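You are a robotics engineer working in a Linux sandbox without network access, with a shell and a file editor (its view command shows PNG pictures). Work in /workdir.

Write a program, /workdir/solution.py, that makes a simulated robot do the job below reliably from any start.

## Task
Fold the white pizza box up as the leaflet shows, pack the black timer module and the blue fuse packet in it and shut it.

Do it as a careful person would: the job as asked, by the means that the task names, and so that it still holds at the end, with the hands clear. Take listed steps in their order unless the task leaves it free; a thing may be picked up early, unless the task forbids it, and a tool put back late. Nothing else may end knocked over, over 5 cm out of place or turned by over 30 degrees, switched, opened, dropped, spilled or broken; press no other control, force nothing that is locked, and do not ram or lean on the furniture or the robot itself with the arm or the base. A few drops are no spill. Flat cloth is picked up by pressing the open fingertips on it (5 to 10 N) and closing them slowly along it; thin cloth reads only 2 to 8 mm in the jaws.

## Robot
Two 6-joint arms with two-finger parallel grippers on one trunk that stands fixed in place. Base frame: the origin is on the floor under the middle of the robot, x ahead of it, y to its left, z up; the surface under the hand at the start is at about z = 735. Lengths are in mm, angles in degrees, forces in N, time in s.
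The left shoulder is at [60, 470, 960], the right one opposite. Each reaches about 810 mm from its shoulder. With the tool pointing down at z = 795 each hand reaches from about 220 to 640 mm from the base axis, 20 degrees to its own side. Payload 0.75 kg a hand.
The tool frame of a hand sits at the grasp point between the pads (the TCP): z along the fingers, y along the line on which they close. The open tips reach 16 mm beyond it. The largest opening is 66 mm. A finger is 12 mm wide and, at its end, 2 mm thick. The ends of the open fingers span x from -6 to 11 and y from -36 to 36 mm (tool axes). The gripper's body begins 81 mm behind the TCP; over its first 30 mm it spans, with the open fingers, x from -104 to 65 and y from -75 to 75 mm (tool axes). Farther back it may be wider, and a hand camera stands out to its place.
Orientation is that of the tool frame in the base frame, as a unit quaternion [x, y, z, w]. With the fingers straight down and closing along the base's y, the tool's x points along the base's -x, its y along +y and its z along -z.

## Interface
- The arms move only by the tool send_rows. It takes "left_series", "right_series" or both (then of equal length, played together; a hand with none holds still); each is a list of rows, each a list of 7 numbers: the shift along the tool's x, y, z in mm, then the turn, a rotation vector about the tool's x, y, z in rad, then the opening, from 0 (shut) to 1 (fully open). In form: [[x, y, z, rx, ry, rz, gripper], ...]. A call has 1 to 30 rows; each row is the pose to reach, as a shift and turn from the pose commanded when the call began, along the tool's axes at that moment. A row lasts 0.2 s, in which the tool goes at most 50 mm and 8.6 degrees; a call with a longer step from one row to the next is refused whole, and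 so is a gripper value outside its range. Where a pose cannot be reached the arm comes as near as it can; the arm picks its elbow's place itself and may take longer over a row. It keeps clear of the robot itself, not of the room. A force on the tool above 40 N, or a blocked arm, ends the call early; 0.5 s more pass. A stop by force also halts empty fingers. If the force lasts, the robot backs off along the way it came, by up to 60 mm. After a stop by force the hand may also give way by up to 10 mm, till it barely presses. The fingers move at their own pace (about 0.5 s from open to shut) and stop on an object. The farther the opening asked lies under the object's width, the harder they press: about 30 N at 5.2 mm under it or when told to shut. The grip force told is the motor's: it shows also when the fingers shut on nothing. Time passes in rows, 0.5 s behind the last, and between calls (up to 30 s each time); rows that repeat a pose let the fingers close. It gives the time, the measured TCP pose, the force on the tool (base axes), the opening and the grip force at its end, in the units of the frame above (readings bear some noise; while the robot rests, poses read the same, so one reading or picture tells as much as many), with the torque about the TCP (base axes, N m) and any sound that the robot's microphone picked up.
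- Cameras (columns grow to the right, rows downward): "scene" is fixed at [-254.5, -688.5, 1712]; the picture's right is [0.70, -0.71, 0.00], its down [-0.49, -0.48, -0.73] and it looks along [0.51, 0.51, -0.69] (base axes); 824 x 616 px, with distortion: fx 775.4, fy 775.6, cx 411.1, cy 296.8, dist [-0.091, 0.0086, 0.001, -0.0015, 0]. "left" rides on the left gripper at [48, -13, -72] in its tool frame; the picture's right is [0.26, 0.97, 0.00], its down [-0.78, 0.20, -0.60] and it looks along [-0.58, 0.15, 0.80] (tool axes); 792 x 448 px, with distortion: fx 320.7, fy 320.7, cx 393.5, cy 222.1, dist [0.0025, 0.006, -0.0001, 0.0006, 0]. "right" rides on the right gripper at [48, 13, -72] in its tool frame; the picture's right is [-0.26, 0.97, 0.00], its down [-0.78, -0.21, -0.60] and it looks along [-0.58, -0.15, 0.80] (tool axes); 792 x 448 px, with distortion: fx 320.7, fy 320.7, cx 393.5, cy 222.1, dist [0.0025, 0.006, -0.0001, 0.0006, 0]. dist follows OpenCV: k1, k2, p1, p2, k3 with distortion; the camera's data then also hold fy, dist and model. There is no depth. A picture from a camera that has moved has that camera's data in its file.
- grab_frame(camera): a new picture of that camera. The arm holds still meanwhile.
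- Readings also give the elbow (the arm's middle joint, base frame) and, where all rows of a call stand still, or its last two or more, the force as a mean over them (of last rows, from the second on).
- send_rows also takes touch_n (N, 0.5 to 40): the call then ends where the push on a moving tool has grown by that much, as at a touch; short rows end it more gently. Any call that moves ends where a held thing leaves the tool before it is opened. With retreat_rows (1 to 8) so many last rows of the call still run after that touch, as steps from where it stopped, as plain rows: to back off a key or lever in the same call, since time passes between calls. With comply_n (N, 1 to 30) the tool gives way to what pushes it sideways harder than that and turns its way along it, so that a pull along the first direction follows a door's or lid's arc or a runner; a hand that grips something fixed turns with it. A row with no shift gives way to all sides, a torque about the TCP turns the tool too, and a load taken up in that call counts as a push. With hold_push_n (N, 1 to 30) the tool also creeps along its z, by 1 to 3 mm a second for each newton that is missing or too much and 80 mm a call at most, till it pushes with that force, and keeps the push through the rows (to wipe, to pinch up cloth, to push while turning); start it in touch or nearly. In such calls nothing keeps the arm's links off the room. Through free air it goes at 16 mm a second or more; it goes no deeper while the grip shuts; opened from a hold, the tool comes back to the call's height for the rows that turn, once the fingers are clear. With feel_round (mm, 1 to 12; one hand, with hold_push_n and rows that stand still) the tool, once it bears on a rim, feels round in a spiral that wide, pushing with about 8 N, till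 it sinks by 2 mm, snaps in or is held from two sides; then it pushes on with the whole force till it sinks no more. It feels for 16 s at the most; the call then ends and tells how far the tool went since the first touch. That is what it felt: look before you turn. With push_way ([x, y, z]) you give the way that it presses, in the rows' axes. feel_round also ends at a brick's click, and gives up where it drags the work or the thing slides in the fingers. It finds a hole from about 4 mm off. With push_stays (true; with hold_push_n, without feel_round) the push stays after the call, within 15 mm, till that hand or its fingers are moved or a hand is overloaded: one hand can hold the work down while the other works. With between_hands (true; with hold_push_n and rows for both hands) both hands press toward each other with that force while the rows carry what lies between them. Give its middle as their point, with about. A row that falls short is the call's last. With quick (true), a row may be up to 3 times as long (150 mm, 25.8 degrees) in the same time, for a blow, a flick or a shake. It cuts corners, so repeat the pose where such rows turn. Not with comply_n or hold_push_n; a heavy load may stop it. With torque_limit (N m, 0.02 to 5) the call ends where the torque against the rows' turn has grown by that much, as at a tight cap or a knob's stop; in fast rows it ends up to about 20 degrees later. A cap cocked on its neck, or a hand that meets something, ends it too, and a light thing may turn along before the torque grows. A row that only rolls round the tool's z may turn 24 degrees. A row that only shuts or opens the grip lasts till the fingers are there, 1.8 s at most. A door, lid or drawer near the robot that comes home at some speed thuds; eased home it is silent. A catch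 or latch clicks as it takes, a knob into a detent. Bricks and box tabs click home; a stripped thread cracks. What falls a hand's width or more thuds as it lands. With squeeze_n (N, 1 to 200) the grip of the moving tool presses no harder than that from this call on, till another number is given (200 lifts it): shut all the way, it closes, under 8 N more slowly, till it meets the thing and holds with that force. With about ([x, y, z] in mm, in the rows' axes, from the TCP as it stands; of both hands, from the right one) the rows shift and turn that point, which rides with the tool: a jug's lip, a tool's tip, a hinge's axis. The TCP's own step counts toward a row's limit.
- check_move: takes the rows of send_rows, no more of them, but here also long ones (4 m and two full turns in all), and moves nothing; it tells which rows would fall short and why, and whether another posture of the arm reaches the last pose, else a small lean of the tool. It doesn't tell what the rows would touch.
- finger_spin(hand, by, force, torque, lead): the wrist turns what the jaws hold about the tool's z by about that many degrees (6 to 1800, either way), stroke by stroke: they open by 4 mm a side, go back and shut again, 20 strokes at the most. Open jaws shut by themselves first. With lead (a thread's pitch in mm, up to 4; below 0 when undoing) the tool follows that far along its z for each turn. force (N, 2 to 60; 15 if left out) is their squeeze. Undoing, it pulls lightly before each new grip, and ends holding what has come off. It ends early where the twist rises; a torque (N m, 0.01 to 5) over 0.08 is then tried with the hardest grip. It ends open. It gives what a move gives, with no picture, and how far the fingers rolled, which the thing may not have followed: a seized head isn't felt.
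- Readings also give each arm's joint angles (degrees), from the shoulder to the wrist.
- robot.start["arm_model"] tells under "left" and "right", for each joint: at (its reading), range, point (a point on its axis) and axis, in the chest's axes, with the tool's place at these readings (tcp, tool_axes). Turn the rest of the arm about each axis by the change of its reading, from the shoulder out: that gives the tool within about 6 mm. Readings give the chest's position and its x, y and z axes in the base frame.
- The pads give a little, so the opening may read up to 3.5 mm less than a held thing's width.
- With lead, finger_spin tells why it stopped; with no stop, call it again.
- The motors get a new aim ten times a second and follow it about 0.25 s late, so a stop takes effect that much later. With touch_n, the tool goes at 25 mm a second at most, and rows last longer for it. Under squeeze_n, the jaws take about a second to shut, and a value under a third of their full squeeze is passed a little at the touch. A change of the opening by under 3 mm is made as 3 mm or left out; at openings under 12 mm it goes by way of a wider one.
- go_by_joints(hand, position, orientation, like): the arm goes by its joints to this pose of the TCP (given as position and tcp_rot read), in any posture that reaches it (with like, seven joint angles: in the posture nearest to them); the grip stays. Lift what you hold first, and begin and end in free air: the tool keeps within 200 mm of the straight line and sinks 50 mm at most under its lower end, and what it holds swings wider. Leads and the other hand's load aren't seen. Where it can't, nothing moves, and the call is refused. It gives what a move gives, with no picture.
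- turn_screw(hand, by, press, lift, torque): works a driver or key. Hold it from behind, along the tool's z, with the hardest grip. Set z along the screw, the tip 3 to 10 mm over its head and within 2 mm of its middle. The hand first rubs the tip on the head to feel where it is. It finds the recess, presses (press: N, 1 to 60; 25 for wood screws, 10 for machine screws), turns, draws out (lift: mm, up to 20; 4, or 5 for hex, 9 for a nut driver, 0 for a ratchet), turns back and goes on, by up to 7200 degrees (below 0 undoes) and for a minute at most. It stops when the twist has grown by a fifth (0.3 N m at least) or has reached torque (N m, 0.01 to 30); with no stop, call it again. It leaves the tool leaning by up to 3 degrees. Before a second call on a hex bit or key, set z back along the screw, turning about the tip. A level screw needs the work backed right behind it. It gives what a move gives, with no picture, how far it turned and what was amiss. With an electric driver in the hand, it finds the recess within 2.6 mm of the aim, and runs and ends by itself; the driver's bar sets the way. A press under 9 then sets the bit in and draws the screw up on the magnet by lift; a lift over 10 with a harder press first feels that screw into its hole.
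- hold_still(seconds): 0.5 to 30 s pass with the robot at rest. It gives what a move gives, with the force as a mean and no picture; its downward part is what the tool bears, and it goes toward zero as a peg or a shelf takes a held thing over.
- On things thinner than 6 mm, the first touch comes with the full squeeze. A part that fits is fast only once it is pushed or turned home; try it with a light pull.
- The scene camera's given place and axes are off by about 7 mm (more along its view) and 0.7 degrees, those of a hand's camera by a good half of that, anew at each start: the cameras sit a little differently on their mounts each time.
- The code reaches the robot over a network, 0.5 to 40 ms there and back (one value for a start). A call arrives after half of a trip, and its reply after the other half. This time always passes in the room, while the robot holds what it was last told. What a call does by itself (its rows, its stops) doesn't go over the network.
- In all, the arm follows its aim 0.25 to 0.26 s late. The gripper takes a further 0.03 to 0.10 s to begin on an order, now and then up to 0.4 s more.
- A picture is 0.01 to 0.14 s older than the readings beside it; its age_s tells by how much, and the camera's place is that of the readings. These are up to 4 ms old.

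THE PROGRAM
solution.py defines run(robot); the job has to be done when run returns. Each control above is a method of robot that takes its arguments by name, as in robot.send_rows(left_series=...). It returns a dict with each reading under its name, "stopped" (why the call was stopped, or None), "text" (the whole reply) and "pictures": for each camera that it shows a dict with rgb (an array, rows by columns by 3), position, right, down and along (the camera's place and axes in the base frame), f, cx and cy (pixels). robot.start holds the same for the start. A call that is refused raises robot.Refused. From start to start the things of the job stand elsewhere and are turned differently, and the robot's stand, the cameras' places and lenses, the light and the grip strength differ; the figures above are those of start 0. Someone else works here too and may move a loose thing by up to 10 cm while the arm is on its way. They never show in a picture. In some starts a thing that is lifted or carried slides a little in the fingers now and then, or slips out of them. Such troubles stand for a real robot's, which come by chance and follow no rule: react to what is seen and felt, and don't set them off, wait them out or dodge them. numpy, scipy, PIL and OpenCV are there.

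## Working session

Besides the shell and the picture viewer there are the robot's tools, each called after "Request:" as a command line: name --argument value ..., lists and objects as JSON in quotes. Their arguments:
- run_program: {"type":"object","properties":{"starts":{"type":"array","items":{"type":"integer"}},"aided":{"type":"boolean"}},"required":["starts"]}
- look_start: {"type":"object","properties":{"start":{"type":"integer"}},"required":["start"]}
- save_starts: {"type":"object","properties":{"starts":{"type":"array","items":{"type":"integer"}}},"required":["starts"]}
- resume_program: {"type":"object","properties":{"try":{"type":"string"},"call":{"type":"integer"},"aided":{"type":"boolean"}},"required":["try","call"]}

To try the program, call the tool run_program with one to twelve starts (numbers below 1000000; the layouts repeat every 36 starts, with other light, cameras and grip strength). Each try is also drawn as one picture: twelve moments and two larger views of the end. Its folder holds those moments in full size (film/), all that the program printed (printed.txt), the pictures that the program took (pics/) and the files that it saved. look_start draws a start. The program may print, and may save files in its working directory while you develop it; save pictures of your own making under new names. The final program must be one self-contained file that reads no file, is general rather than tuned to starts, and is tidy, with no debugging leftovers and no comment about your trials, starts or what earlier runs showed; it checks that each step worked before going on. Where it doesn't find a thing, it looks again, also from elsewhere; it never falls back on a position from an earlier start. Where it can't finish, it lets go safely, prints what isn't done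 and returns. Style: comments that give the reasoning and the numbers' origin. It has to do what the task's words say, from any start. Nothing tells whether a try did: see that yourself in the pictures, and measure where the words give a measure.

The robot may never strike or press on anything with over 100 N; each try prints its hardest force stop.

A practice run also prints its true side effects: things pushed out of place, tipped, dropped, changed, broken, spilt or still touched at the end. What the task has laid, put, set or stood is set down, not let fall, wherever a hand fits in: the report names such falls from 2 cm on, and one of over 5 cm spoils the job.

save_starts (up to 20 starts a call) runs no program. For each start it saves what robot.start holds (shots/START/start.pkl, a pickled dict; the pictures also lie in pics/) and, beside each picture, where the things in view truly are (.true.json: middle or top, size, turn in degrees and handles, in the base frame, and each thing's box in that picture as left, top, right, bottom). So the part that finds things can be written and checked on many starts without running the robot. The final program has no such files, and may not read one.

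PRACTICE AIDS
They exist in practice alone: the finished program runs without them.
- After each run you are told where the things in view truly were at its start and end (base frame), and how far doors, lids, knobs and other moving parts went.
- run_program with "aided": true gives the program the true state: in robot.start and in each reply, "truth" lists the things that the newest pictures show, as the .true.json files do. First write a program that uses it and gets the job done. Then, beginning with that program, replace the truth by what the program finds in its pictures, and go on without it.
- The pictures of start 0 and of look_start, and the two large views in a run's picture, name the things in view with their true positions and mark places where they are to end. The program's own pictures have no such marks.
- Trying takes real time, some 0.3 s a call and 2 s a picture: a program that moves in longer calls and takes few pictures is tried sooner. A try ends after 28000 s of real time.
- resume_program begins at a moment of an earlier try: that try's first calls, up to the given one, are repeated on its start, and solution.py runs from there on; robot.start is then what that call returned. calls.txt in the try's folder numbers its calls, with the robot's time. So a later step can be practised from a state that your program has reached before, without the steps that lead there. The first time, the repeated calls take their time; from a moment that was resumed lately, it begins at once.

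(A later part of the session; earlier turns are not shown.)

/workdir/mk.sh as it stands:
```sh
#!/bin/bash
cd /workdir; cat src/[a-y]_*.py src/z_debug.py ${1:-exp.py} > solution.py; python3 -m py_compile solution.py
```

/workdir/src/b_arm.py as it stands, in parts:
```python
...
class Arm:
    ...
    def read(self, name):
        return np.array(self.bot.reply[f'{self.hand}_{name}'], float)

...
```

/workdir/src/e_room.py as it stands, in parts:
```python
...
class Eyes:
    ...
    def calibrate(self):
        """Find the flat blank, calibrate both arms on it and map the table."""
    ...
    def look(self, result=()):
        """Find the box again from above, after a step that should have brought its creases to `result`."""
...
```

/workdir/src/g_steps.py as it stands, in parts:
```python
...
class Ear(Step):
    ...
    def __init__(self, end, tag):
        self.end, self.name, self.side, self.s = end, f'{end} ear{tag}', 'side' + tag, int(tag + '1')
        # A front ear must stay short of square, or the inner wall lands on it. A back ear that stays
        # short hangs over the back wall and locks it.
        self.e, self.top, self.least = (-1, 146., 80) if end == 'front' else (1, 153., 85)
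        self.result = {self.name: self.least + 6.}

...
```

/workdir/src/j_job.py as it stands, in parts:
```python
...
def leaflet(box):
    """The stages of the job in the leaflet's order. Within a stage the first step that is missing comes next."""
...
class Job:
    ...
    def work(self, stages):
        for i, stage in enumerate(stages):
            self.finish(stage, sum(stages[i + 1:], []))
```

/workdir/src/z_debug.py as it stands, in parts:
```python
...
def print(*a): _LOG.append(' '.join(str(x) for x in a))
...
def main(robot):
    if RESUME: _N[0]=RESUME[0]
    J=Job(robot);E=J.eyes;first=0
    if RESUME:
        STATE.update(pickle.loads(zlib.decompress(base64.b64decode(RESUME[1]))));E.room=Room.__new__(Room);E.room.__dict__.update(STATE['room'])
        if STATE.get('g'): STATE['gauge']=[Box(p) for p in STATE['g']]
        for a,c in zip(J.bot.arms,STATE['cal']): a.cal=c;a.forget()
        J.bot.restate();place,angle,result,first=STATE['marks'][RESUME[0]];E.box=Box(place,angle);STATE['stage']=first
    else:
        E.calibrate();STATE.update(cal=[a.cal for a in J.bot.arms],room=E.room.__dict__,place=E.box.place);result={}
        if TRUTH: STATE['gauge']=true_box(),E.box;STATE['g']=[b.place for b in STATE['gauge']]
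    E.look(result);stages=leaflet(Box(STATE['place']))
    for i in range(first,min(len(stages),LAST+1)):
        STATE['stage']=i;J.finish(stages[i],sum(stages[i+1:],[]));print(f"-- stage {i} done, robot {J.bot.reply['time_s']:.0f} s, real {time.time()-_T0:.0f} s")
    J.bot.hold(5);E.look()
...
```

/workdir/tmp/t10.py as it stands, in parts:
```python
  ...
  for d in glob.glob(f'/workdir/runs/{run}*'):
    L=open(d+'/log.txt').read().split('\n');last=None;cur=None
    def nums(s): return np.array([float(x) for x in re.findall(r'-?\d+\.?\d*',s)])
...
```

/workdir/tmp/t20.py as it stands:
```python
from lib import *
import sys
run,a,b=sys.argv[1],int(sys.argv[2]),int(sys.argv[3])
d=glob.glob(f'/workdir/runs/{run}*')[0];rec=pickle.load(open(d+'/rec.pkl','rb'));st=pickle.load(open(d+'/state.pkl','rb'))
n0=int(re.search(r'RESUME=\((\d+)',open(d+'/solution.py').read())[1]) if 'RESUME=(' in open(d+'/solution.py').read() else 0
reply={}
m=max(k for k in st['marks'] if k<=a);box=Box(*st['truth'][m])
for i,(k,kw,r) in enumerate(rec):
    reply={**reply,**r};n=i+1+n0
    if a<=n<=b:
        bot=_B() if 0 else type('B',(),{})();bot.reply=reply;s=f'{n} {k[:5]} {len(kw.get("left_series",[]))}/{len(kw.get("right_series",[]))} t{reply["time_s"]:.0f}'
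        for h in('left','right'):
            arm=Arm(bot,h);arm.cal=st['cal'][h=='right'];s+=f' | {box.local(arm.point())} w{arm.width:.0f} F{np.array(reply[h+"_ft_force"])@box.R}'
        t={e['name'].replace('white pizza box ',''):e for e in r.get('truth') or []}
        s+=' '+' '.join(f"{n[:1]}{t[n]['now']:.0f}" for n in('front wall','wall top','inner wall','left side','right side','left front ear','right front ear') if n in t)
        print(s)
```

```bash
cd /workdir && cat >> src/j_job.py <<'E'


def run(robot):
    job = Job(robot)
    try:
        job.eyes.calibrate()
        job.eyes.look()
        job.work(leaflet(job.eyes.box))
    except Trouble as trouble:
        print('The job is not done:', trouble)
E
cat > sum.py <<'E'
#!/usr/bin/env python3
"""sum.py RUN [starts]: one paragraph per try."""
import sys,glob,re
SH={'side':'si','front ear':'fe','back ear':'be','wing':'wi','flap':'fl','front':'fr','back':'ba','lid':'li'}
for d in sorted(glob.glob(f'/workdir/runs/{sys.argv[1]}_*')):
    if sys.argv[2:] and d.split('start')[-1] not in sys.argv[2:]: continue
    out=[];cur=None;last=None
    try: L=open(d+'/log.txt').read().split('\n')
    except OSError: print(d,'no log');continue
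    for l in L:
        if m:=re.match(r"STEP (\w+) (.*?) (-?\d+) \['(.)",l): cur=('step',m[1],m[2],m[3],m[4])
        elif m:=re.match(r'slide \[(.*?)\] (-?\d+) (.*)',l): cur=('move',[float(x) for x in m[1].split()],m[2],'S' if m[3].count('(')>3 else 'D')
        elif l.startswith('Trying'): out.append('!!'+re.sub(r'\(the readings.*|stopped in |the force on the tool passed its limit at |; the commanded.*','',l[14:])[:75]+'!!')
        elif 'heard' in l: out.append('<'+l.split('heard')[1].strip()+'>')
        elif l.startswith('    packed'): out.append('packed')
        elif l.startswith('  look') and '|' in l:
            A=dict(re.findall(r'(\S+)=(-?\d+)',l));p=[float(x) for x in l.split('|[')[1].split(']')[0].split()];n=l.split()[1]
            d3=[p[0]-last[0],p[1]-last[1],(p[2]-last[2]+180)%360-180] if last else [0,0,0];P='%.0f,%.0f,%.0f'%tuple(p)
            if cur is None: out.append(f'@{P}')
            elif cur[0]=='move':
                e=[a-b for a,b in zip(d3,cur[1])];err=(e[0]**2+e[1]**2+(2.5*e[2])**2)**.5
                out.append(f'{cur[3]}>{P}'+(f'(miss {err:.0f}/{(cur[1][0]**2+cur[1][1]**2+(2.5*cur[1][2])**2)**.5:.0f})' if err>9 else ''))
            else:
                k=SH.get(cur[2].rstrip('+-'),'')+(cur[2][-1] if cur[2][-1] in '+-' else '');v=A.get(k,'0') if k else ''
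                if cur[1]=='roll': v='/'.join(A.get(x,'0') for x in('fr','to','in'))
                if cur[1] in('raise','shut'): v='/'.join(A.get(x,'0') for x in('ba','li','fl','wi-','wi+'))
                if cur[1]=='tip' and k=='fr' or cur[1]=='fold' and k=='si+': v+='(s%s,%s)'%(A.get('si-',0),A.get('si+',0))
                mv=(d3[0]**2+d3[1]**2+(2.5*d3[2])**2)**.5
                out.append(f"{cur[1][:4] if cur[1]!='ear' else ''}{k}[{cur[3]}{cur[4]}]={v}"+(f'(moved {mv:.0f})' if mv>12 else '')+(f'#{n}' if cur[1] in('roll','raise','pack','shut') else ''))
            if 'BAD' in l or 'LOST' in l: out.append(f'{{#{n} '+re.sub(r' +',' ',l.split(' off ')[-1] if ' off ' in l else 'LOST')+'}')
            cur=None;last=p
        elif re.match(r'\S*(Trouble|Error|Enough)',l): out.append('END '+l[:100])
        elif l.startswith('-- stage'): T=l[3:]
    print('==',d.split('_')[-1],' '.join(out),'|',locals().get('T',''))
E
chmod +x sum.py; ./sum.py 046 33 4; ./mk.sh
```

```text
== start33 @402,38,-4 S>383,-30,-62(miss 51/203) S>374,-28,-72(miss 28/51) liftsi-[12r]=15 liftsi+[17l]=14 foldsi-[7l]=80 foldsi+[3r]=83(s80,83) fe+[7r]=86 D>376,-58,-79 fe-[9l]=87 be-[8l]=90 be+[8r]=90 tipfr[12l]=18(s77,83) D>420,-20,-60 <click, click> rollfr[2r]=89/81/98#234 {#234 [ 1.2 -0.8 -0.1] fr+45 to-59 in-96 fe--11 fe+-20 285/327 1.7s BAD} D>403,1,-60 {#246 [1.1 0.1 0. ] fr+46 to-58 in-95 fe--11 fe+-14 279/322 0.5s BAD} rollfr[1r]=89/81/98#269 {#269 [ 0.4 -0.2 0.1] to+7 in-104 fe-+19 fe++10 291/308 1.8s BAD} rollfr[5r]=89/86/93#296 {#296 [ 0.4 -0.6 0.1] to+3 in-99 fe-+19 fe++10 286/305 0.8s BAD} rollfr[3r]=89/89/90#321 {#321 [0.4 0.3 0. ] in-96 fe-+19 fe++10 288/304 0.8s BAD} rollfr[2r]=89/89/90#348 {#348 [ 0.5 -0.6 0.1] to+4 in-97 fe-+19 fe++11 291/306 0.9s BAD} D>400,0,-60 {#361 [ 0.9 -0.1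 0. ] to+5 in-96 fe-+19 fe++11 300/332 0.2s BAD} END <run_path>.Trouble: this step did not work: roll front | stage 2 done, robot 457 s, real 531 s
== start4 @452,61,180 S>446,62,-159(miss 85/136) {#56 [-1.6 1. -0.1] wi-+5 si++9 fe+-4 be+-4 356/423 3.4s BAD} S>446,58,-145(miss 111/140) S>430,53,-136(miss 84/111) S>416,54,-128(miss 60/84) S>404,49,-122(miss 40/60) S>396,46,-118(miss 27/40) liftsi+[13l]=14 liftsi-[15r]=15 foldsi+[7r]=81(s15,81) foldsi-[4l]=82 fe-[9l]=87 D>378,-0,-100 D>378,1,-80 fe+[10r]=84 be+[4r]=90 be-[14l]=90 tipfr[10l]=19(s82,78) D>381,-23,-50 !!row 25 (right hand): 44 N !! rollfr[4r]=48/0/0(moved 51)#283 {#283 [-0.4 0.7 0.1] fr+45 in+71 283/331 1.5s BAD} D>379,-19,-40 {#295 [-0.9 1.2 -0.1] fr+20 in+71 323/357 0.5s BAD} rollfr[6r]=50/0/0(moved 47)#321 {#321 [ 0.3 0.6 -0.1] fr+62 to-6 in+58 242/251 1.2s BAD} rollfr[4r]=38/0/0(moved 20)#346 D>400,1,-30 rollfr[6r]=15/0/0#382 D>400,2,-20 rollfr[1r]=14/0/0#418 END <run_path>.Trouble: this step did not work: roll front | stage 2 done, robot 546 s, real 655 s
```

Request:
run_program --starts '[33,17,4,0,23,30]' --aided true

```text
start 33: the program ran to its end; ended at 1322 s after 552 calls; force stops 1, the hardest at 44 N; side effects: none; picture: runs/048_start33/film.png
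truly, at the start (base frame, mm): white pizza box middle [401.0, 39.0, 736.0], turned -3.0 degrees; black timer module middle [427.0, -329.0, 752.0], turned -172.0 degrees; white pizza box inside top [401.0, 41.0, 738.0], turned -3.0 degrees; blue fuse packet middle [416.0, -250.0, 752.0], turned -172.0 degrees; white pizza box left side middle [288.0, 46.0, 736.0], turned to 0.0 degrees (shut 90.0, open 0.0); white pizza box left back ear middle [293.0, 128.0, 736.0], turned to 0.0 degrees (shut 90.0, open 0.0); white pizza box back wall middle [405.0, 122.0, 736.0], turned to -0.0 degrees (shut 90.0, open 0.0); white pizza box front wall middle [396.0, -44.0, 736.0], turned to -0.0 degrees (shut 90.0, open 0.0); white pizza box left front ear middle [283.0, -39.0, 736.0], turned to -0.0 degrees (shut 90.0, open 0.0); white pizza box wall top middle [394.0, -69.0, 736.0], turned to -0.0 degrees (shut 90.0, open 0.0); white pizza box inner wall middle [393.0, -93.0, 736.0], turned to 0.0 degrees (shut 90.0, open 0.0); white pizza box left lid wing middle [308.0, 209.0, 736.0], turned to 0.0 degrees (shut 90.0, open 0.0); white pizza box lid middle [410.0, 200.0, 736.0], turned to -0.0 degrees (shut 90.0, open 0.0); white pizza box right side middle [514.0, 32.0, 736.0], turned to 0.0 degrees (shut 90.0, open 0.0); small goods board middle [421.0, -284.0, 739.0], turned -172.0 degrees; white pizza box right back ear middle [518.0, 115.0, 736.0], turned to 0.0 degrees (shut 90.0, open 0.0)
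truly, at the end (base frame, mm): white pizza box middle [409.0, -50.0, 736.0], turned 32.0 degrees; white pizza box inside top [408.0, -49.0, 738.0], turned 32.0 degrees; white pizza box wall top middle [441.0, -100.0, 780.0], turned to 87.3 degrees (shut 90.0, open 0.0); white pizza box lid middle [406.0, -44.0, 778.0], turned to 94.0 degrees (shut 90.0, open 0.0); white pizza box left lid wing middle [333.0, -92.0, 763.0], turned to 90.8 degrees (shut 90.0, open 0.0); white pizza box left side middle [332.0, -99.0, 758.0], turned to 89.7 degrees (shut 90.0, open 0.0); white pizza box lid flap middle [436.0, -93.0, 760.0], turned to 85.5 degrees (shut 90.0, open 0.0); white pizza box inner wall middle [438.0, -96.0, 759.0], turned to 91.7 degrees (shut 90.0, open 0.0); white pizza box front wall middle [442.0, -103.0, 758.0], turned to 89.3 degrees (shut 90.0, open 0.0); white pizza box left back ear middle [321.0, -36.0, 758.0], turned to 89.4 degrees (shut 90.0, open 0.0); white pizza box back wall middle [376.0, 3.0, 758.0], turned to 87.2 degrees (shut 90.0, open 0.0); white pizza box right front ear middle [495.0, -65.0, 758.0], turned to 89.5 degrees (shut 90.0, open 0.0); white pizza box right lid wing middle [479.0, -1.0, 763.0], turned to 95.3 degrees (shut 90.0, open 0.0); white pizza box right side middle [487.0, -1.0, 758.0], turned to 89.7 degrees (shut 90.0, open 0.0); small goods board middle [421.0, -284.0, 739.0], turned -172.0 degrees
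truly, parts that move: white pizza box left side turns from 90 (shut) to 0 (open) degrees: 0 at the start, 0 to 140.5 on the way, 89.7 at the end; white pizza box left back ear turns from 90 (shut) to 0 (open) degrees: 0 at the start, -13.5 to 152.1 on the way, 89.4 at the end; white pizza box back wall turns from 90 (shut) to 0 (open) degrees: -0 at the start, -4.3 to 90.7 on the way, 87.2 at the end; white pizza box front wall turns from 90 (shut) to 0 (open) degrees: -0 at the start, -0.1 to 91.1 on the way, 89.3 at the end; white pizza box left front ear turns from 90 (shut) to 0 (open) degrees: -0 at the start, -13.5 to 146.8 on the way, 89.5 at the end; white pizza box wall top turns from 90 (shut) to 0 (open) degrees: -0 at the start, -0 to 96.9 on the way, 87.3 at the end; white pizza box inner wall turns from 90 (shut) to 0 (open) degrees: 0 at the start, 0 to 114.2 on the way, 91.7 at the end; white pizza box left lid wing turns from 90 (shut) to 0 (open) degrees: 0 at the start, 0 to 156 on the way, 90.8 at the end

start 17: the program ran to its end; ended at 917 s after 403 calls; force stops 0; side effects: none; picture: runs/048_start17/film.png
truly, at the start (base frame, mm): white pizza box middle [475.0, 30.0, 736.0], turned -2.0 degrees; black timer module middle [545.0, -227.0, 752.0], turned -19.0 degrees; white pizza box inside top [475.0, 32.0, 738.0], turned -2.0 degrees; blue fuse packet middle [519.0, -303.0, 752.0], turned -19.0 degrees; white pizza box inner wall middle [472.0, -102.0, 736.0], turned to 0.0 degrees (shut 90.0, open 0.0); white pizza box left front ear middle [360.0, -52.0, 736.0], turned to -0.0 degrees (shut 90.0, open 0.0); small goods board middle [531.0, -270.0, 739.0], turned -19.0 degrees; white pizza box wall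 top middle [472.0, -78.0, 736.0], turned to -0.0 degrees (shut 90.0, open 0.0); white pizza box front wall middle [473.0, -53.0, 736.0], turned to -0.0 degrees (shut 90.0, open 0.0); white pizza box left back ear middle [365.0, 116.0, 736.0], turned to 0.0 degrees (shut 90.0, open 0.0); white pizza box left side middle [362.0, 33.0, 736.0], turned to 0.0 degrees (shut 90.0, open 0.0); white pizza box left lid wing middle [377.0, 197.0, 736.0], turned to 0.0 degrees (shut 90.0, open 0.0); white pizza box right front ear middle [586.0, -58.0, 736.0], turned to -0.0 degrees (shut 90.0, open 0.0); white pizza box back wall middle [478.0, 114.0, 736.0], turned to -0.0 degrees (shut 90.0, open 0.0); white pizza box lid middle [480.0, 191.0, 736.0], turned to -0.0 degrees (shut 90.0, open 0.0); white pizza box right side middle [589.0, 27.0, 736.0], turned to 0.0 degrees (shut 90.0, open 0.0)
truly, at the end (base frame, mm): white pizza box middle [438.0, -33.0, 737.0], turned -49.0 degrees; black timer module middle [539.0, -240.0, 752.0], turned -15.0 degrees; white pizza box inside top [439.0, -32.0, 738.0], turned -49.0 degrees; blue fuse packet middle [519.0, -317.0, 752.0], turned -14.0 degrees; white pizza box inner wall middle [386.0, -78.0, 786.0], turned to 62.5 degrees (shut 90.0, open 0.0); white pizza box wall top middle [371.0, -91.0, 774.0], turned to 40.3 degrees (shut 90.0, open 0.0); white pizza box front wall middle [381.0, -82.0, 754.0], turned to 52.1 degrees (shut 90.0, open 0.0); white pizza box right front ear middle [436.0, -123.0, 760.0], turned to 86.6 degrees (shut 90.0, open 0.0); white pizza box left front ear middle [348.0, -21.0, 761.0], turned to 86.1 degrees (shut 90.0, open 0.0); white pizza box right side middle [499.0, -104.0, 758.0], turned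 to 84.8 degrees (shut 90.0, open 0.0); white pizza box left side middle [376.0, 38.0, 758.0], turned to 82.3 degrees (shut 90.0, open 0.0); white pizza box right back ear middle [527.0, -48.0, 760.0], turned to 88.3 degrees (shut 90.0, open 0.0); white pizza box left back ear middle [438.0, 60.0, 761.0], turned to 82.9 degrees (shut 90.0, open 0.0); white pizza box back wall middle [501.0, 21.0, 736.0], turned to -0.0 degrees (shut 90.0, open 0.0); small goods board middle [528.0, -285.0, 739.0], turned -14.0 degrees; white pizza box lid middle [560.0, 72.0, 737.0], turned to 0.1 degrees (shut 90.0, open 0.0)
truly, parts that move: white pizza box inner wall turns from 90 (shut) to 0 (open) degrees: 0 at the start, -0.1 to 111.4 on the way, 62.5 at the end; white pizza box left front ear turns from 90 (shut) to 0 (open) degrees: -0 at the start, -10.7 to 145.4 on the way, 86.1 at the end; white pizza box wall top turns from 90 (shut) to 0 (open) degrees: -0 at the start, -0.1 to 92.6 on the way, 40.3 at the end; white pizza box front wall turns from 90 (shut) to 0 (open) degrees: -0 at the start, -2 to 91.5 on the way, 52.1 at the end; white pizza box left back ear turns from 90 (shut) to 0 (open) degrees: 0 at the start, -10.7 to 154 on the way, 82.9 at the end; white pizza box left side turns from 90 (shut) to 0 (open) degrees: 0 at the start, 0 to 139.1 on the way, 82.3 at the end; white pizza box left lid wing turns from 90 (shut) to 0 (open) degrees: 0 at the start, 0 to 9.3 on the way, 1.2 at the end; white pizza box right front ear turns from 90 (shut) to 0 (open) degrees: -0 at the start, -18.4 to 146.3 on the way, 86.6 at the end
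        ~~~~~~~~^^^^^^^^^^^^^^^^^^^^^^^^^^^^^^^^
  File "solution.py", line 1987, in finish
    raise Trouble(f'this step did not work: {step}')
<run_path>.Trouble: this step did not work: roll front

start 4: the program ran to its end; ended at 1222 s after 523 calls; force stops 1, the hardest at 46 N; side effects: none; picture: runs/048_start4/film.png
truly, at the start (base frame, mm): white pizza box middle [447.0, 57.0, 736.0], turned 179.0 degrees; black timer module middle [353.0, -288.0, 752.0], turned 92.0 degrees; white pizza box inside top [447.0, 55.0, 738.0], turned 179.0 degrees; blue fuse packet middle [433.0, -285.0, 752.0], turned 92.0 degrees; white pizza box right front ear middle [336.0, 144.0, 736.0], turned to -0.0 degrees (shut 90.0, open 0.0); white pizza box right side middle [334.0, 58.0, 736.0], turned to 0.0 degrees (shut 90.0, open 0.0); small goods board middle [398.0, -286.0, 739.0], turned 92.0 degrees; white pizza box front wall middle [449.0, 140.0, 736.0], turned to -0.0 degrees (shut 90.0, open 0.0); white pizza box right back ear middle [333.0, -24.0, 736.0], turned to 0.0 degrees (shut 90.0, open 0.0); white pizza box wall top middle [449.0, 165.0, 736.0], turned to -0.0 degrees (shut 90.0, open 0.0); white pizza box inner wall middle [449.0, 189.0, 736.0], turned to 0.0 degrees (shut 90.0, open 0.0); yellow towel middle [609.0, -437.0, 759.0], its own corners [[627.0, -353.0, 738.0], [683.0, -443.0, 740.0], [641.0, -587.0, 748.0], [632.0, -372.0, 775.0]], 24% lying open; white pizza box back wall middle [446.0, -27.0, 736.0], turned to -0.0 degrees (shut 90.0, open 0.0); white pizza box lid flap middle [444.0, -178.0, 736.0], turned to 0.0 degrees (shut 90.0, open 0.0); white pizza box right lid wing middle [342.0, -105.0, 736.0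], turned to 0.0 degrees (shut 90.0, open 0.0); white pizza box left front ear middle [562.0, 140.0, 736.0], turned to -0.0 degrees (shut 90.0, open 0.0)
truly, at the end (base frame, mm): white pizza box middle [368.0, -127.0, 736.0], turned 12.0 degrees; black timer module middle [328.0, -150.0, 746.0], turned 118.0 degrees; white pizza box inside top [368.0, -125.0, 738.0], turned 12.0 degrees; blue fuse packet middle [403.0, -118.0, 746.0], turned 93.0 degrees; white pizza box left side middle [279.0, -145.0, 758.0], turned to 91.8 degrees (shut 90.0, open 0.0); white pizza box wall top middle [380.0, -184.0, 780.0], turned to 84.7 degrees (shut 90.0, open 0.0); white pizza box left back ear middle [291.0, -84.0, 757.0], turned to 91.0 degrees (shut 90.0, open 0.0); white pizza box inner wall middle [379.0, -180.0, 759.0], turned to 94.3 degrees (shut 90.0, open 0.0); white pizza box front wall middle [381.0, -187.0, 758.0], turned to 89.3 degrees (shut 90.0, open 0.0); white pizza box left lid wing middle [254.0, 8.0, 776.0], turned to 98.6 degrees (shut 90.0, open 0.0); white pizza box back wall middle [351.0, -45.0, 739.0], turned to 6.9 degrees (shut 90.0, open 0.0); white pizza box right back ear middle [423.0, -57.0, 758.0], turned to 90.9 degrees (shut 90.0, open 0.0); white pizza box right front ear middle [443.0, -171.0, 758.0], turned to 89.5 degrees (shut 90.0, open 0.0); white pizza box lid middle [336.0, 28.0, 760.0], turned to 11.9 degrees (shut 90.0, open 0.0); white pizza box right side middle [458.0, -108.0, 758.0], turned to 88.9 degrees (shut 90.0, open 0.0); white pizza box lid flap middle [325.0, 81.0, 795.0], turned to 68.0 degrees (shut 90.0, open 0.0)
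truly, parts that move: white pizza box right front ear turns from 90 (shut) to 0 (open) degrees: -0 at the start, -13.3 to 145.9 on the way, 89.5 at the end; white pizza box right side turns from 90 (shut) to 0 (open) degrees: 0 at the start, 0 to 140.4 on the way, 88.9 at the end; white pizza box front wall turns from 90 (shut) to 0 (open) degrees: -0 at the start, -0.3 to 91.6 on the way, 89.3 at the end; white pizza box right back ear turns from 90 (shut) to 0 (open) degrees: 0 at the start, -13.2 to 153.4 on the way, 90.9 at the end; white pizza box wall top turns from 90 (shut) to 0 (open) degrees: -0 at the start, -0 to 84.7 on the way, 84.7 at the end; white pizza box inner wall turns from 90 (shut) to 0 (open) degrees: 0 at the start, 0 to 110.7 on the way, 94.3 at the end; white pizza box back wall turns from 90 (shut) to 0 (open) degrees: -0 at the start, -2.4 to 90.6 on the way, 6.9 at the end; white pizza box lid flap turns from 90 (shut) to 0 (open) degrees: 0 at the start, -0.1 to 125 on the way, 68 at the end

start 0: the program ran to its end; ended at 1449 s after 637 calls; force stops 1, the hardest at 49 N; side effects: none; picture: runs/048_start0/film.png
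truly, at the start (base frame, mm): white pizza box middle [403.0, -40.0, 736.0], turned -6.0 degrees; black timer module middle [387.0, -299.0, 752.0], turned -108.0 degrees; white pizza box inside top [403.0, -38.0, 738.0], turned -6.0 degrees; white pizza box left back ear middle [300.0, 55.0, 736.0], turned to 0.0 degrees (shut 90.0, open 0.0); white pizza box back wall middle [413.0, 43.0, 736.0], turned to -0.0 degrees (shut 90.0, open 0.0); white pizza box left lid wing middle [320.0, 135.0, 736.0], turned to 0.0 degrees (shut 90.0, open 0.0); white pizza box left side middle [291.0, -27.0, 736.0], turned to 0.0 degrees (shut 90.0, open 0.0); white pizza box lid middle [421.0, 121.0, 736.0], turned to -0.0 degrees (shut 90.0, open 0.0); small goods board middle [345.0, -284.0, 739.0], turned -108.0 degrees; white pizza box lid flap middle [430.0, 194.0, 736.0], turned to 0.0 degrees (shut 90.0, open 0.0); white pizza box left front ear middle [281.0, -112.0, 736.0], turned to -0.0 degrees (shut 90.0, open 0.0); white pizza box front wall middle [394.0, -122.0, 736.0], turned to -0.0 degrees (shut 90.0, open 0.0); white pizza box right back ear middle [525.0, 30.0, 736.0], turned to 0.0 degrees (shut 90.0, open 0.0); yellow towel middle [559.0, -437.0, 759.0], its own corners [[577.0, -353.0, 738.0], [633.0, -443.0, 740.0], [591.0, -587.0, 748.0], [582.0, -372.0, 775.0]], 24% lying open; white pizza box right lid wing middle [524.0, 112.0, 736.0], turned to 0.0 degrees (shut 90.0, open 0.0); white pizza box right side middle [516.0, -52.0, 736.0], turned to 0.0 degrees (shut 90.0, open 0.0)
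truly, at the end (base frame, mm): white pizza box middle [325.0, -104.0, 736.0], turned 0.0 degrees; white pizza box inside top [325.0, -102.0, 738.0], turned 0.0 degrees; white pizza box left lid wing middle [239.0, -99.0, 761.0], turned to 94.4 degrees (shut 90.0, open 0.0); white pizza box wall top middle [325.0, -163.0, 780.0], turned to 83.5 degrees (shut 90.0, open 0.0); white pizza box left side middle [234.0, -104.0, 758.0], turned to 89.7 degrees (shut 90.0, open 0.0); white pizza box lid middle [325.0, -97.0, 777.0], turned to 95.4 degrees (shut 90.0, open 0.0); white pizza box left back ear middle [258.0, -46.0, 758.0], turned to 89.5 degrees (shut 90.0, open 0.0); white pizza box inner wall middle [325.0, -159.0, 759.0], turned to 95.5 degrees (shut 90.0, open 0.0); white pizza box lid flap middle [325.0, -154.0, 757.0], turned to 84.1 degrees (shut 90.0, open 0.0); white pizza box front wall middle [325.0, -166.0, 758.0], turned to 89.3 degrees (shut 90.0, open 0.0); white pizza box back wall middle [325.0, -42.0, 758.0], turned to 87.3 degrees (shut 90.0, open 0.0); white pizza box right side middle [416.0, -104.0, 758.0], turned to 90.6 degrees (shut 90.0, open 0.0); small goods board middle [345.0, -284.0, 739.0], turned -108.0 degrees
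truly, parts that move: white pizza box left back ear turns from 90 (shut) to 0 (open) degrees: 0 at the start, -13.1 to 153.5 on the way, 89.5 at the end; white pizza box back wall turns from 90 (shut) to 0 (open) degrees: -0 at the start, -1.5 to 90.6 on the way, 87.3 at the end; white pizza box left lid wing turns from 90 (shut) to 0 (open) degrees: 0 at the start, -0.1 to 162.4 on the way, 94.4 at the end; white pizza box left side turns from 90 (shut) to 0 (open) degrees: 0 at the start, 0 to 140.3 on the way, 89.7 at the end; white pizza box lid turns from 90 (shut) to 0 (open) degrees: -0 at the start, -0.2 to 95.4 on the way, 95.4 at the end; white pizza box lid flap turns from 90 (shut) to 0 (open) degrees: 0 at the start, -0.1 to 111.6 on the way, 84.1 at the end; white pizza box left front ear turns from 90 (shut) to 0 (open) degrees: -0 at the start, -13.1 to 146.2 on the way, 89.5 at the end; white pizza box front wall turns from 90 (shut) to 0 (open) degrees: -0 at the start, -2.3 to 91.6 on the way, 89.3 at the end

start 23: the program ran to its end; ended at 886 s after 395 calls; force stops 1, the hardest at 42 N; side effects: none; picture: runs/048_start23/film.png
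truly, at the start (base frame, mm): white pizza box middle [312.0, 29.0, 736.0], turned -6.0 degrees; black timer module middle [283.0, -278.0, 752.0], turned 109.0 degrees; white pizza box inside top [312.0, 31.0, 738.0], turned -6.0 degrees; blue fuse packet middle [359.0, -251.0, 752.0], turned 109.0 degrees; white pizza box right side middle [424.0, 17.0, 736.0], turned to 0.0 degrees (shut 90.0, open 0.0); white pizza box back wall middle [320.0, 112.0, 736.0], turned to -0.0 degrees (shut 90.0, open 0.0); white pizza box front wall middle [303.0, -54.0, 736.0], turned to -0.0 degrees (shut 90.0, open 0.0); small goods board middle [326.0, -263.0, 739.0], turned 109.0 degrees; white pizza box right back ear middle [433.0, 100.0, 736.0], turned to 0.0 degrees (shut 90.0, open 0.0); white pizza box right front ear middle [416.0, -68.0, 736.0], turned to -0.0 degrees (shut 90.0, open 0.0); white pizza box wall top middle [301.0, -79.0, 736.0], turned to -0.0 degrees (shut 90.0, open 0.0); white pizza box inner wall middle [298.0, -103.0, 736.0], turned to 0.0 degrees (shut 90.0, open 0.0); yellow towel middle [559.0, -387.0, 759.0], its own corners [[577.0, -303.0, 738.0], [633.0, -393.0, 740.0], [591.0, -537.0, 748.0], [582.0, -322.0, 775.0]], 24% lying open; white pizza box left side middle [199.0, 40.0, 736.0], turned to -0.0 degrees (shut 90.0, open 0.0); white pizza box lid middle [328.0, 189.0, 736.0], turned to -0.0 degrees (shut 90.0, open 0.0); white pizza box left back ear middle [208.0, 122.0, 736.0], turned to 0.0 degrees (shut 90.0, open 0.0)
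truly, at the end (base frame, mm): white pizza box middle [380.0, -22.0, 737.0], turned -40.0 degrees; black timer module middle [283.0, -278.0, 752.0], turned 109.0 degrees; white pizza box inside top [381.0, -21.0, 738.0], turned -40.0 degrees; blue fuse packet middle [359.0, -251.0, 752.0], turned 109.0 degrees; white pizza box inner wall middle [337.0, -73.0, 784.0], turned to 50.2 degrees (shut 90.0, open 0.0); white pizza box wall top middle [324.0, -89.0, 774.0], turned to 57.1 degrees (shut 90.0, open 0.0); white pizza box right front ear middle [392.0, -111.0, 760.0], turned to 86.3 degrees (shut 90.0, open 0.0); white pizza box front wall middle [331.0, -80.0, 754.0], turned to 51.9 degrees (shut 90.0, open 0.0); white pizza box right side middle [451.0, -83.0, 758.0], turned to 85.2 degrees (shut 90.0, open 0.0); white pizza box left front ear middle [290.0, -25.0, 761.0], turned to 86.4 degrees (shut 90.0, open 0.0); white pizza box right back ear middle [470.0, -22.0, 760.0], turned to 88.6 degrees (shut 90.0, open 0.0); small goods board middle [326.0, -263.0, 739.0], turned 109.0 degrees; white pizza box left side middle [308.0, 38.0, 758.0], turned to 83.3 degrees (shut 90.0, open 0.0); white pizza box left back ear middle [364.0, 68.0, 761.0], turned to 88.2 degrees (shut 90.0, open 0.0); white pizza box back wall middle [433.0, 41.0, 737.0], turned to -0.1 degrees (shut 90.0, open 0.0); white pizza box left lid wing middle [407.0, 169.0, 737.0], turned to 1.3 degrees (shut 90.0, open 0.0)
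truly, parts that move: white pizza box right side turns from 90 (shut) to 0 (open) degrees: 0 at the start, 0 to 143 on the way, 85.2 at the end; white pizza box back wall turns from 90 (shut) to 0 (open) degrees: -0 at the start, -4.7 to 13.9 on the way, -0.1 at the end; white pizza box front wall turns from 90 (shut) to 0 (open) degrees: -0 at the start, -0.1 to 91.4 on the way, 51.9 at the end; white pizza box right back ear turns from 90 (shut) to 0 (open) degrees: 0 at the start, -19.7 to 152.3 on the way, 88.6 at the end; white pizza box right front ear turns from 90 (shut) to 0 (open) degrees: -0 at the start, -19.7 to 145.8 on the way, 86.3 at the end; white pizza box wall top turns from 90 (shut) to 0 (open) degrees: -0 at the start, -0 to 97.1 on the way, 57.1 at the end; white pizza box inner wall turns from 90 (shut) to 0 (open) degrees: 0 at the start, 0 to 86.6 on the way, 50.2 at the end; white pizza box left side turns from 90 (shut) to 0 (open) degrees: -0 at the start, -0 to 139.6 on the way, 83.3 at the end
        ~~~~~~~~^^^^^^^^^^^^^^^^^^^^^^^^^^^^^^^^
  File "solution.py", line 1987, in finish
    raise Trouble(f'this step did not work: {step}')
<run_path>.Trouble: this step did not work: roll front

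start 30: the program ran to its end; ended at 1654 s after 694 calls; force stops 1, the hardest at 45 N; side effects: none; picture: runs/048_start30/film.png
truly, at the start (base frame, mm): white pizza box middle [446.0, -4.0, 736.0], turned 38.0 degrees; black timer module middle [353.0, -299.0, 752.0], turned 153.0 degrees; white pizza box inside top [445.0, -2.0, 738.0], turned 38.0 degrees; blue fuse packet middle [390.0, -228.0, 752.0], turned 153.0 degrees; white pizza box lid middle [348.0, 124.0, 736.0], turned to -0.0 degrees (shut 90.0, open 0.0); white pizza box back wall middle [396.0, 62.0, 736.0], turned to -0.0 degrees (shut 90.0, open 0.0); white pizza box left lid wing middle [265.0, 64.0, 736.0], turned to 0.0 degrees (shut 90.0, open 0.0); white pizza box left back ear middle [307.0, -7.0, 736.0], turned to 0.0 degrees (shut 90.0, open 0.0); small goods board middle [374.0, -259.0, 739.0], turned 153.0 degrees; white pizza box lid flap middle [303.0, 183.0, 736.0], turned to -0.0 degrees (shut 90.0, open 0.0); white pizza box right lid wing middle [428.0, 189.0, 736.0], turned to 0.0 degrees (shut 90.0, open 0.0); white pizza box right back ear middle [486.0, 131.0, 736.0], turned to 0.0 degrees (shut 90.0, open 0.0); white pizza box left side middle [357.0, -73.0, 736.0], turned to 0.0 degrees (shut 90.0, open 0.0); white pizza box right side middle [536.0, 65.0, 736.0], turned to 0.0 degrees (shut 90.0, open 0.0); white pizza box left front ear middle [409.0, -140.0, 736.0], turned to -0.0 degrees (shut 90.0, open 0.0); white pizza box front wall middle [497.0, -70.0, 736.0], turned to -0.0 degrees (shut 90.0, open 0.0)
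truly, at the end (base frame, mm): white pizza box middle [364.0, -20.0, 736.0], turned 0.0 degrees; black timer module middle [327.0, -53.0, 746.0], turned -180.0 degrees; white pizza box inside top [364.0, -19.0, 738.0], turned 0.0 degrees; blue fuse packet middle [403.0, -48.0, 746.0], turned 90.0 degrees; white pizza box lid flap middle [364.0, 123.0, 859.0], turned to 77.2 degrees (shut 90.0, open 0.0); white pizza box left lid wing middle [276.0, 97.0, 807.0], turned to 86.6 degrees (shut 90.0, open 0.0); white pizza box lid middle [364.0, 109.0, 798.0], turned to 47.3 degrees (shut 90.0, open 0.0); white pizza box right lid wing middle [450.0, 97.0, 807.0], turned to 94.2 degrees (shut 90.0, open 0.0); white pizza box left back ear middle [296.0, 38.0, 758.0], turned to 90.4 degrees (shut 90.0, open 0.0); white pizza box back wall middle [364.0, 62.0, 742.0], turned to 14.9 degrees (shut 90.0, open 0.0); white pizza box left side middle [272.0, -20.0, 758.0], turned to 89.0 degrees (shut 90.0, open 0.0); white pizza box wall top middle [364.0, -79.0, 780.0], turned to 86.6 degrees (shut 90.0, open 0.0); white pizza box right back ear middle [431.0, 38.0, 758.0], turned to 90.5 degrees (shut 90.0, open 0.0); white pizza box left front ear middle [299.0, -79.0, 758.0], turned to 89.5 degrees (shut 90.0, open 0.0); white pizza box front wall middle [364.0, -82.0, 758.0], turned to 89.3 degrees (shut 90.0, open 0.0); white pizza box inner wall middle [364.0, -75.0, 759.0], turned to 92.5 degrees (shut 90.0, open 0.0)
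truly, parts that move: white pizza box lid turns from 90 (shut) to 0 (open) degrees: -0 at the start, -1.2 to 92.7 on the way, 47.3 at the end; white pizza box back wall turns from 90 (shut) to 0 (open) degrees: -0 at the start, -2.1 to 90.6 on the way, 14.9 at the end; white pizza box left lid wing turns from 90 (shut) to 0 (open) degrees: 0 at the start, 0 to 151.8 on the way, 86.6 at the end; white pizza box left back ear turns from 90 (shut) to 0 (open) degrees: 0 at the start, -8 to 152.7 on the way, 90.4 at the end; white pizza box lid flap turns from 90 (shut) to 0 (open) degrees: -0 at the start, -0 to 134.5 on the way, 77.2 at the end; white pizza box right lid wing turns from 90 (shut) to 0 (open) degrees: 0 at the start, 0 to 163.5 on the way, 94.2 at the end; white pizza box right back ear turns from 90 (shut) to 0 (open) degrees: 0 at the start, -20.9 to 152.9 on the way, 90.5 at the end; white pizza box left side turns from 90 (shut) to 0 (open) degrees: 0 at the start, -0.1 to 137.8 on the way, 89 at the end
          ~~~~~~~~^^^^^^^^^^^^^^^^^^^^^^^^^^^^^^^^
  File "solution.py", line 1987, in finish
    raise Trouble(f'this step did not work: {step}')
<run_path>.Trouble: this step did not work: shut lid
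```

```bash
cd /workdir; cp -r src src_048; ./sum.py 048
```

```text
== start0 @406,-38,-7 S>390,112,18(miss 14/173) S>384,121,20 liftsi-[5l]=15 S>402,84,19 liftsi+[7r]=14 S>401,64,20 foldsi-[6r]=83 D>363,-19,-40 foldsi+[7r]=83(s83,83) fe+[12r]=84 D>419,-21,-20 fe-[12r]=85 be-[17l]=88 D>357,99,-20 D>338,120,-11 D>321,139,0 be+[14l]=88 tipfr[6l]=17(s83,83) D>341,61,-1 D>362,39,-0 D>379,21,-10 D>401,1,-20 rollfr[5r]=50/45/50#353 <click, click> rollfr[3r]=89/84/95#375 D>477,-57,50 tipfl[16r]=17 foldfl[8l]=50 liftwi-[16l]=10 liftwi+[12r]=10 foldwi+[13l]=97 foldwi-[3r]=96 D>364,-59,20 D>341,-59,10 D>318,-80,1 raisba[11l]=46/0/50/96/94#527 packed pack[20r]=#557 packed pack[15r]=#583 !!row 2 (right hand): 49 N !! shutli[17l]=51/46/50/95/94(moved 23)#608 {#608 [ 0.3 -0.7 0.1] to+14 in+3 wi+-58 157/188 1.9s BAD} shutli[11l]=87/95/84/94/96#631 {#631 [1.4 5.8 0.1] fr-8 to+8 ba+9 li-6 fl-36 wi--4 si++3 be++3 wi+-6 296/384 2.5s BAD} @328,-102,-0 {#635 [0.6 7.2 0.1] fr-10 to+16 ba+11 li-5 fl-35 be--3 wi--4 si++3 fe+-3 be++4 wi+-6 285/377 0.6s BAD} | stage 8 done, robot 1440 s, real 1476 s
== start17 @476,26,-2 S>503,-0,-26(miss 73/123) S>489,-6,-44(miss 50/95) S>468,-4,-55(miss 15/50) S>445,-19,-69 liftsi-[5r]=13 liftsi+[13l]=14 foldsi-[7l]=82 foldsi+[4r]=84(s82,84) fe+[4r]=85 D>439,-39,-30 fe-[9r]=84 be-[13l]=89 D>439,40,-120 be+[9r]=88 tipfr[7r]=14(s82,84) D>442,-18,-60 rollfr[-2r]=51/54/41#282 rollfr[-1r]=52/54/53#310 rollfr[0r]=52/41/60#336 !!the arms would touch!! rollfr[0r]=52/41/63(moved 21)#352 {#352 [ 0.4 -0.3 -0. ] fr+21 to+10 in-61 301/362 2.3s BAD} D>441,-39,-50 {#364 [ 0.5 -0.3 -0.1] fr+23 to+11 in-61 313/349 0.2s BAD} rollfr[-3r]=52/40/62#389 D>437,-37,-50 END <run_path>.Trouble: this step did not work: roll front | stage 2 done, robot 511 s, real 500 s
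== start23 @316,31,-6 !!row 3 (left hand): 42 N !! S>322,30,-8(miss 99/107) S>392,4,-48(miss 37/142) S>368,-5,-75(miss 16/87) liftsi-[16r]=14 liftsi+[16l]=15 foldsi-[10l]=83 foldsi+[9r]=85(s83,85) fe+[9r]=85 D>358,0,-100 fe-[9l]=85 be-[7l]=88 be+[15r]=89 D>381,1,-120 tipfr[14r]=18(s83,84) D>381,-1,-41 rollfr[2r]=51/57/33#276 rollfr[4r]=52/57/38#302 rollfr[3r]=52/57/41#328 D>383,-21,-39 rollfr[2r]=52/57/45#367 rollfr[1r]=52/57/50#393 END <run_path>.Trouble: this step did not work: roll front | stage 2 done, robot 484 s, real 475 s
== start30 @443,-3,37 S>469,14,70(miss 26/111) S>462,25,78 liftsi-[7l]=13 liftsi+[14r]=14 S>463,-3,70 foldsi-[9r]=82 foldsi+[4l]=85(s82,85) D>420,40,-10 D>378,41,-50 D>361,-2,-79 fe+[11r]=85 !!the arms would touch!! fe-[5l]=87(moved 19) be-[15l]=88 be+[6r]=88 tipfr[5l]=18(s82,85) D>379,21,-50 rollfr[0r]=52/56/33#274 rollfr[2r]=52/57/36#300 D>383,18,-40 <click, click> rollfr[3r]=89/87/92#333 D>442,-19,30 D>480,-60,50 tipfl[17r]=18 foldfl[8l]=55 liftwi-[15l]=16 liftwi+[12r]=10 foldwi+[12l]=97 D>481,22,80 foldwi-[9r]=89 D>401,18,20 D>363,-19,1 raisba[11l]=45/0/56/89/97#500 packed pack[11r]=#528 packed pack[3r]=#555 shutli[20l]=52/53/27/88/96#580 {#580 [-0.2 -1. 0.1] to+18 in+6 ba+5 li-7 fl+35 fe+-3 154/232 20.7s BAD} !!row 3 (left hand): 45 N !! shutli[12l]=45/53/71/88/95(moved 19)#595 {#595 LOST} @382,-35,3 shutli[6l]=19/51/77/88/94(moved 53)#620 {#620 [ 0. -0. 0.2] to+22 in+6 fl+4 fe--4 fe+-3 wi++22 187/247 8.2s BAD} D>361,-19,-0 {#632 [-0.5 0.1 -0.1] to+21 in+6 fl+4 fe--10 wi-+10 fe+-6 wi++24 269/392 9.6s BAD} shutli[7l]=25/50/77/87/94(moved 51)#655 {#655 [ 0.9 -0.9 0.2] in+6 fl+3 wi-+24 214/315 21.1s BAD} shutli[5l]=27/47/77/87/94(moved 24)#683 D>360,-20,-0 END <run_path>.Trouble: this step did not work: shut lid | stage 7 done, robot 1280 s, real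 1348 s
== start33 @402,39,-4 S>387,-27,-70(miss 28/201) liftsi-[14r]=15 liftsi+[16l]=14 foldsi-[8l]=83 foldsi+[8r]=85(s83,85) fe+[7r]=85 D>380,0,-100 fe-[10l]=85 be-[4l]=87 be+[12r]=89 tipfr[8r]=20(s83,85) D>378,-2,-50 rollfr[3r]=52/56/33#229 D>380,-19,-40 rollfr[7r]=52/56/39#263 rollfr[4r]=52/56/45#290 <click, click> rollfr[3r]=89/87/92#308 D>482,-42,49 tipfl[13r]=18 foldfl[6l]=54 liftwi-[16l]=10 liftwi+[10r]=10 foldwi+[12l]=96 foldwi-[5r]=92 foldwi+[9l]=96 D>399,-43,30 raisba[4l]=46/0/54/92/96#441 packed pack[14r]=#472 packed pack[4r]=#499 shutli[8l]=87/94/86/91/96#521 {#521 [ 2.6 -7.3 0.1] fr+10 to+3 in+6 ba-10 li+11 si-+5 fe-+8 fe++8 wi+-6 292/354 2.4s BAD} !!row 7 (left hand): 44 N !! shutli[10l]=87/94/86/91/95(moved 13)#546 {#546 [-1.6 5.2 -0. ] fr-19 to-42 in-95 ba+7 li-4 fl-26 wi+-5 173/259 19.2s BAD} @410,-51,32 {#550 [-3. 5.3 0.1] fr-19 to-43 in-96 ba+9 li-6 fl-26 fe--5 fe+-6 wi+-5 204/293 9.1s BAD} | stage 8 done, robot 1294 s, real 1418 s
== start4 @453,61,180 S>417,78,-140(miss 86/191) S>404,71,-124(miss 44/86) S>387,64,-114(miss 13/45) liftsi+[17l]=10 liftsi-[11r]=14 foldsi+[7r]=83(s14,83) foldsi-[6l]=84 fe-[6l]=85 fe+[4r]=85 be+[9r]=90 be-[3l]=87 tipfr[7r]=17(s84,84) D>362,42,-50 D>402,-20,-19 <click, click> rollfr[7r]=89/82/96#246 D>481,-81,51 tipfl[19r]=17 foldfl[7l]=50 liftwi+[18r]=0 !!the box is no longer where it was!! liftwi+[15r]=0 liftwi+[15r]=10 liftwi-[15l]=10 foldwi-[4r]=99 foldwi+[10l]=95 D>344,-81,10 raisba[9l]=44/0/50/99/95#398 packed pack[19r]=#421 packed pack[12r]=#442 {#442 [ 0.8 -0.1 0.1] to+24 li-3 fe--8 fe+-3 304/378 0.4s BAD} !!row 2 (right hand): 46 N !! shutli[11l]=51/46/50/98/95(moved 15)#465 {#465 [-4.7 -0.8 0. ] to+30 ba+37 li-45 fl+39 si-+6 fe--8 wi--6 wi++4 156/237 23.1s BAD} !!the box is no longer where it was!! shutli[12l]=51/46/50/98/95#471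 {#471 [-33.9 -1.9 0.1] fr-3 to-4 ba+41 li+4 fl+52 si-+10 wi--5 wi++7 45/57 10.2s BAD} D>378,-80,6(miss 12/27) {#485 [-1.4 6.8 -0.1] fr-8 to-7 ba+69 fl+34 fe-+3 wi--6 90/122 5.7s BAD} D>364,-88,10 {#496 [-28.2 2.2 -0. ] fr-7 to-8 ba+73 fl+34 wi--6 wi++7 57/74 2.2s BAD} shutli[13l]=7/12/68/99/95(moved 36)#517 {#517 [-2.4 11.8 0.5] fr-14 in+4 ba+85 li+77 fl-30 fe-+3 wi--9 fe+-3 175/279 2.1s BAD} @374,-123,12 {#521 [-2.1 11.3 -0. ] fr-14 in+4 ba+86 li+77 wi--9 200/315 11.4s BAD} | stage 8 done, robot 1212 s, real 1287 s
```

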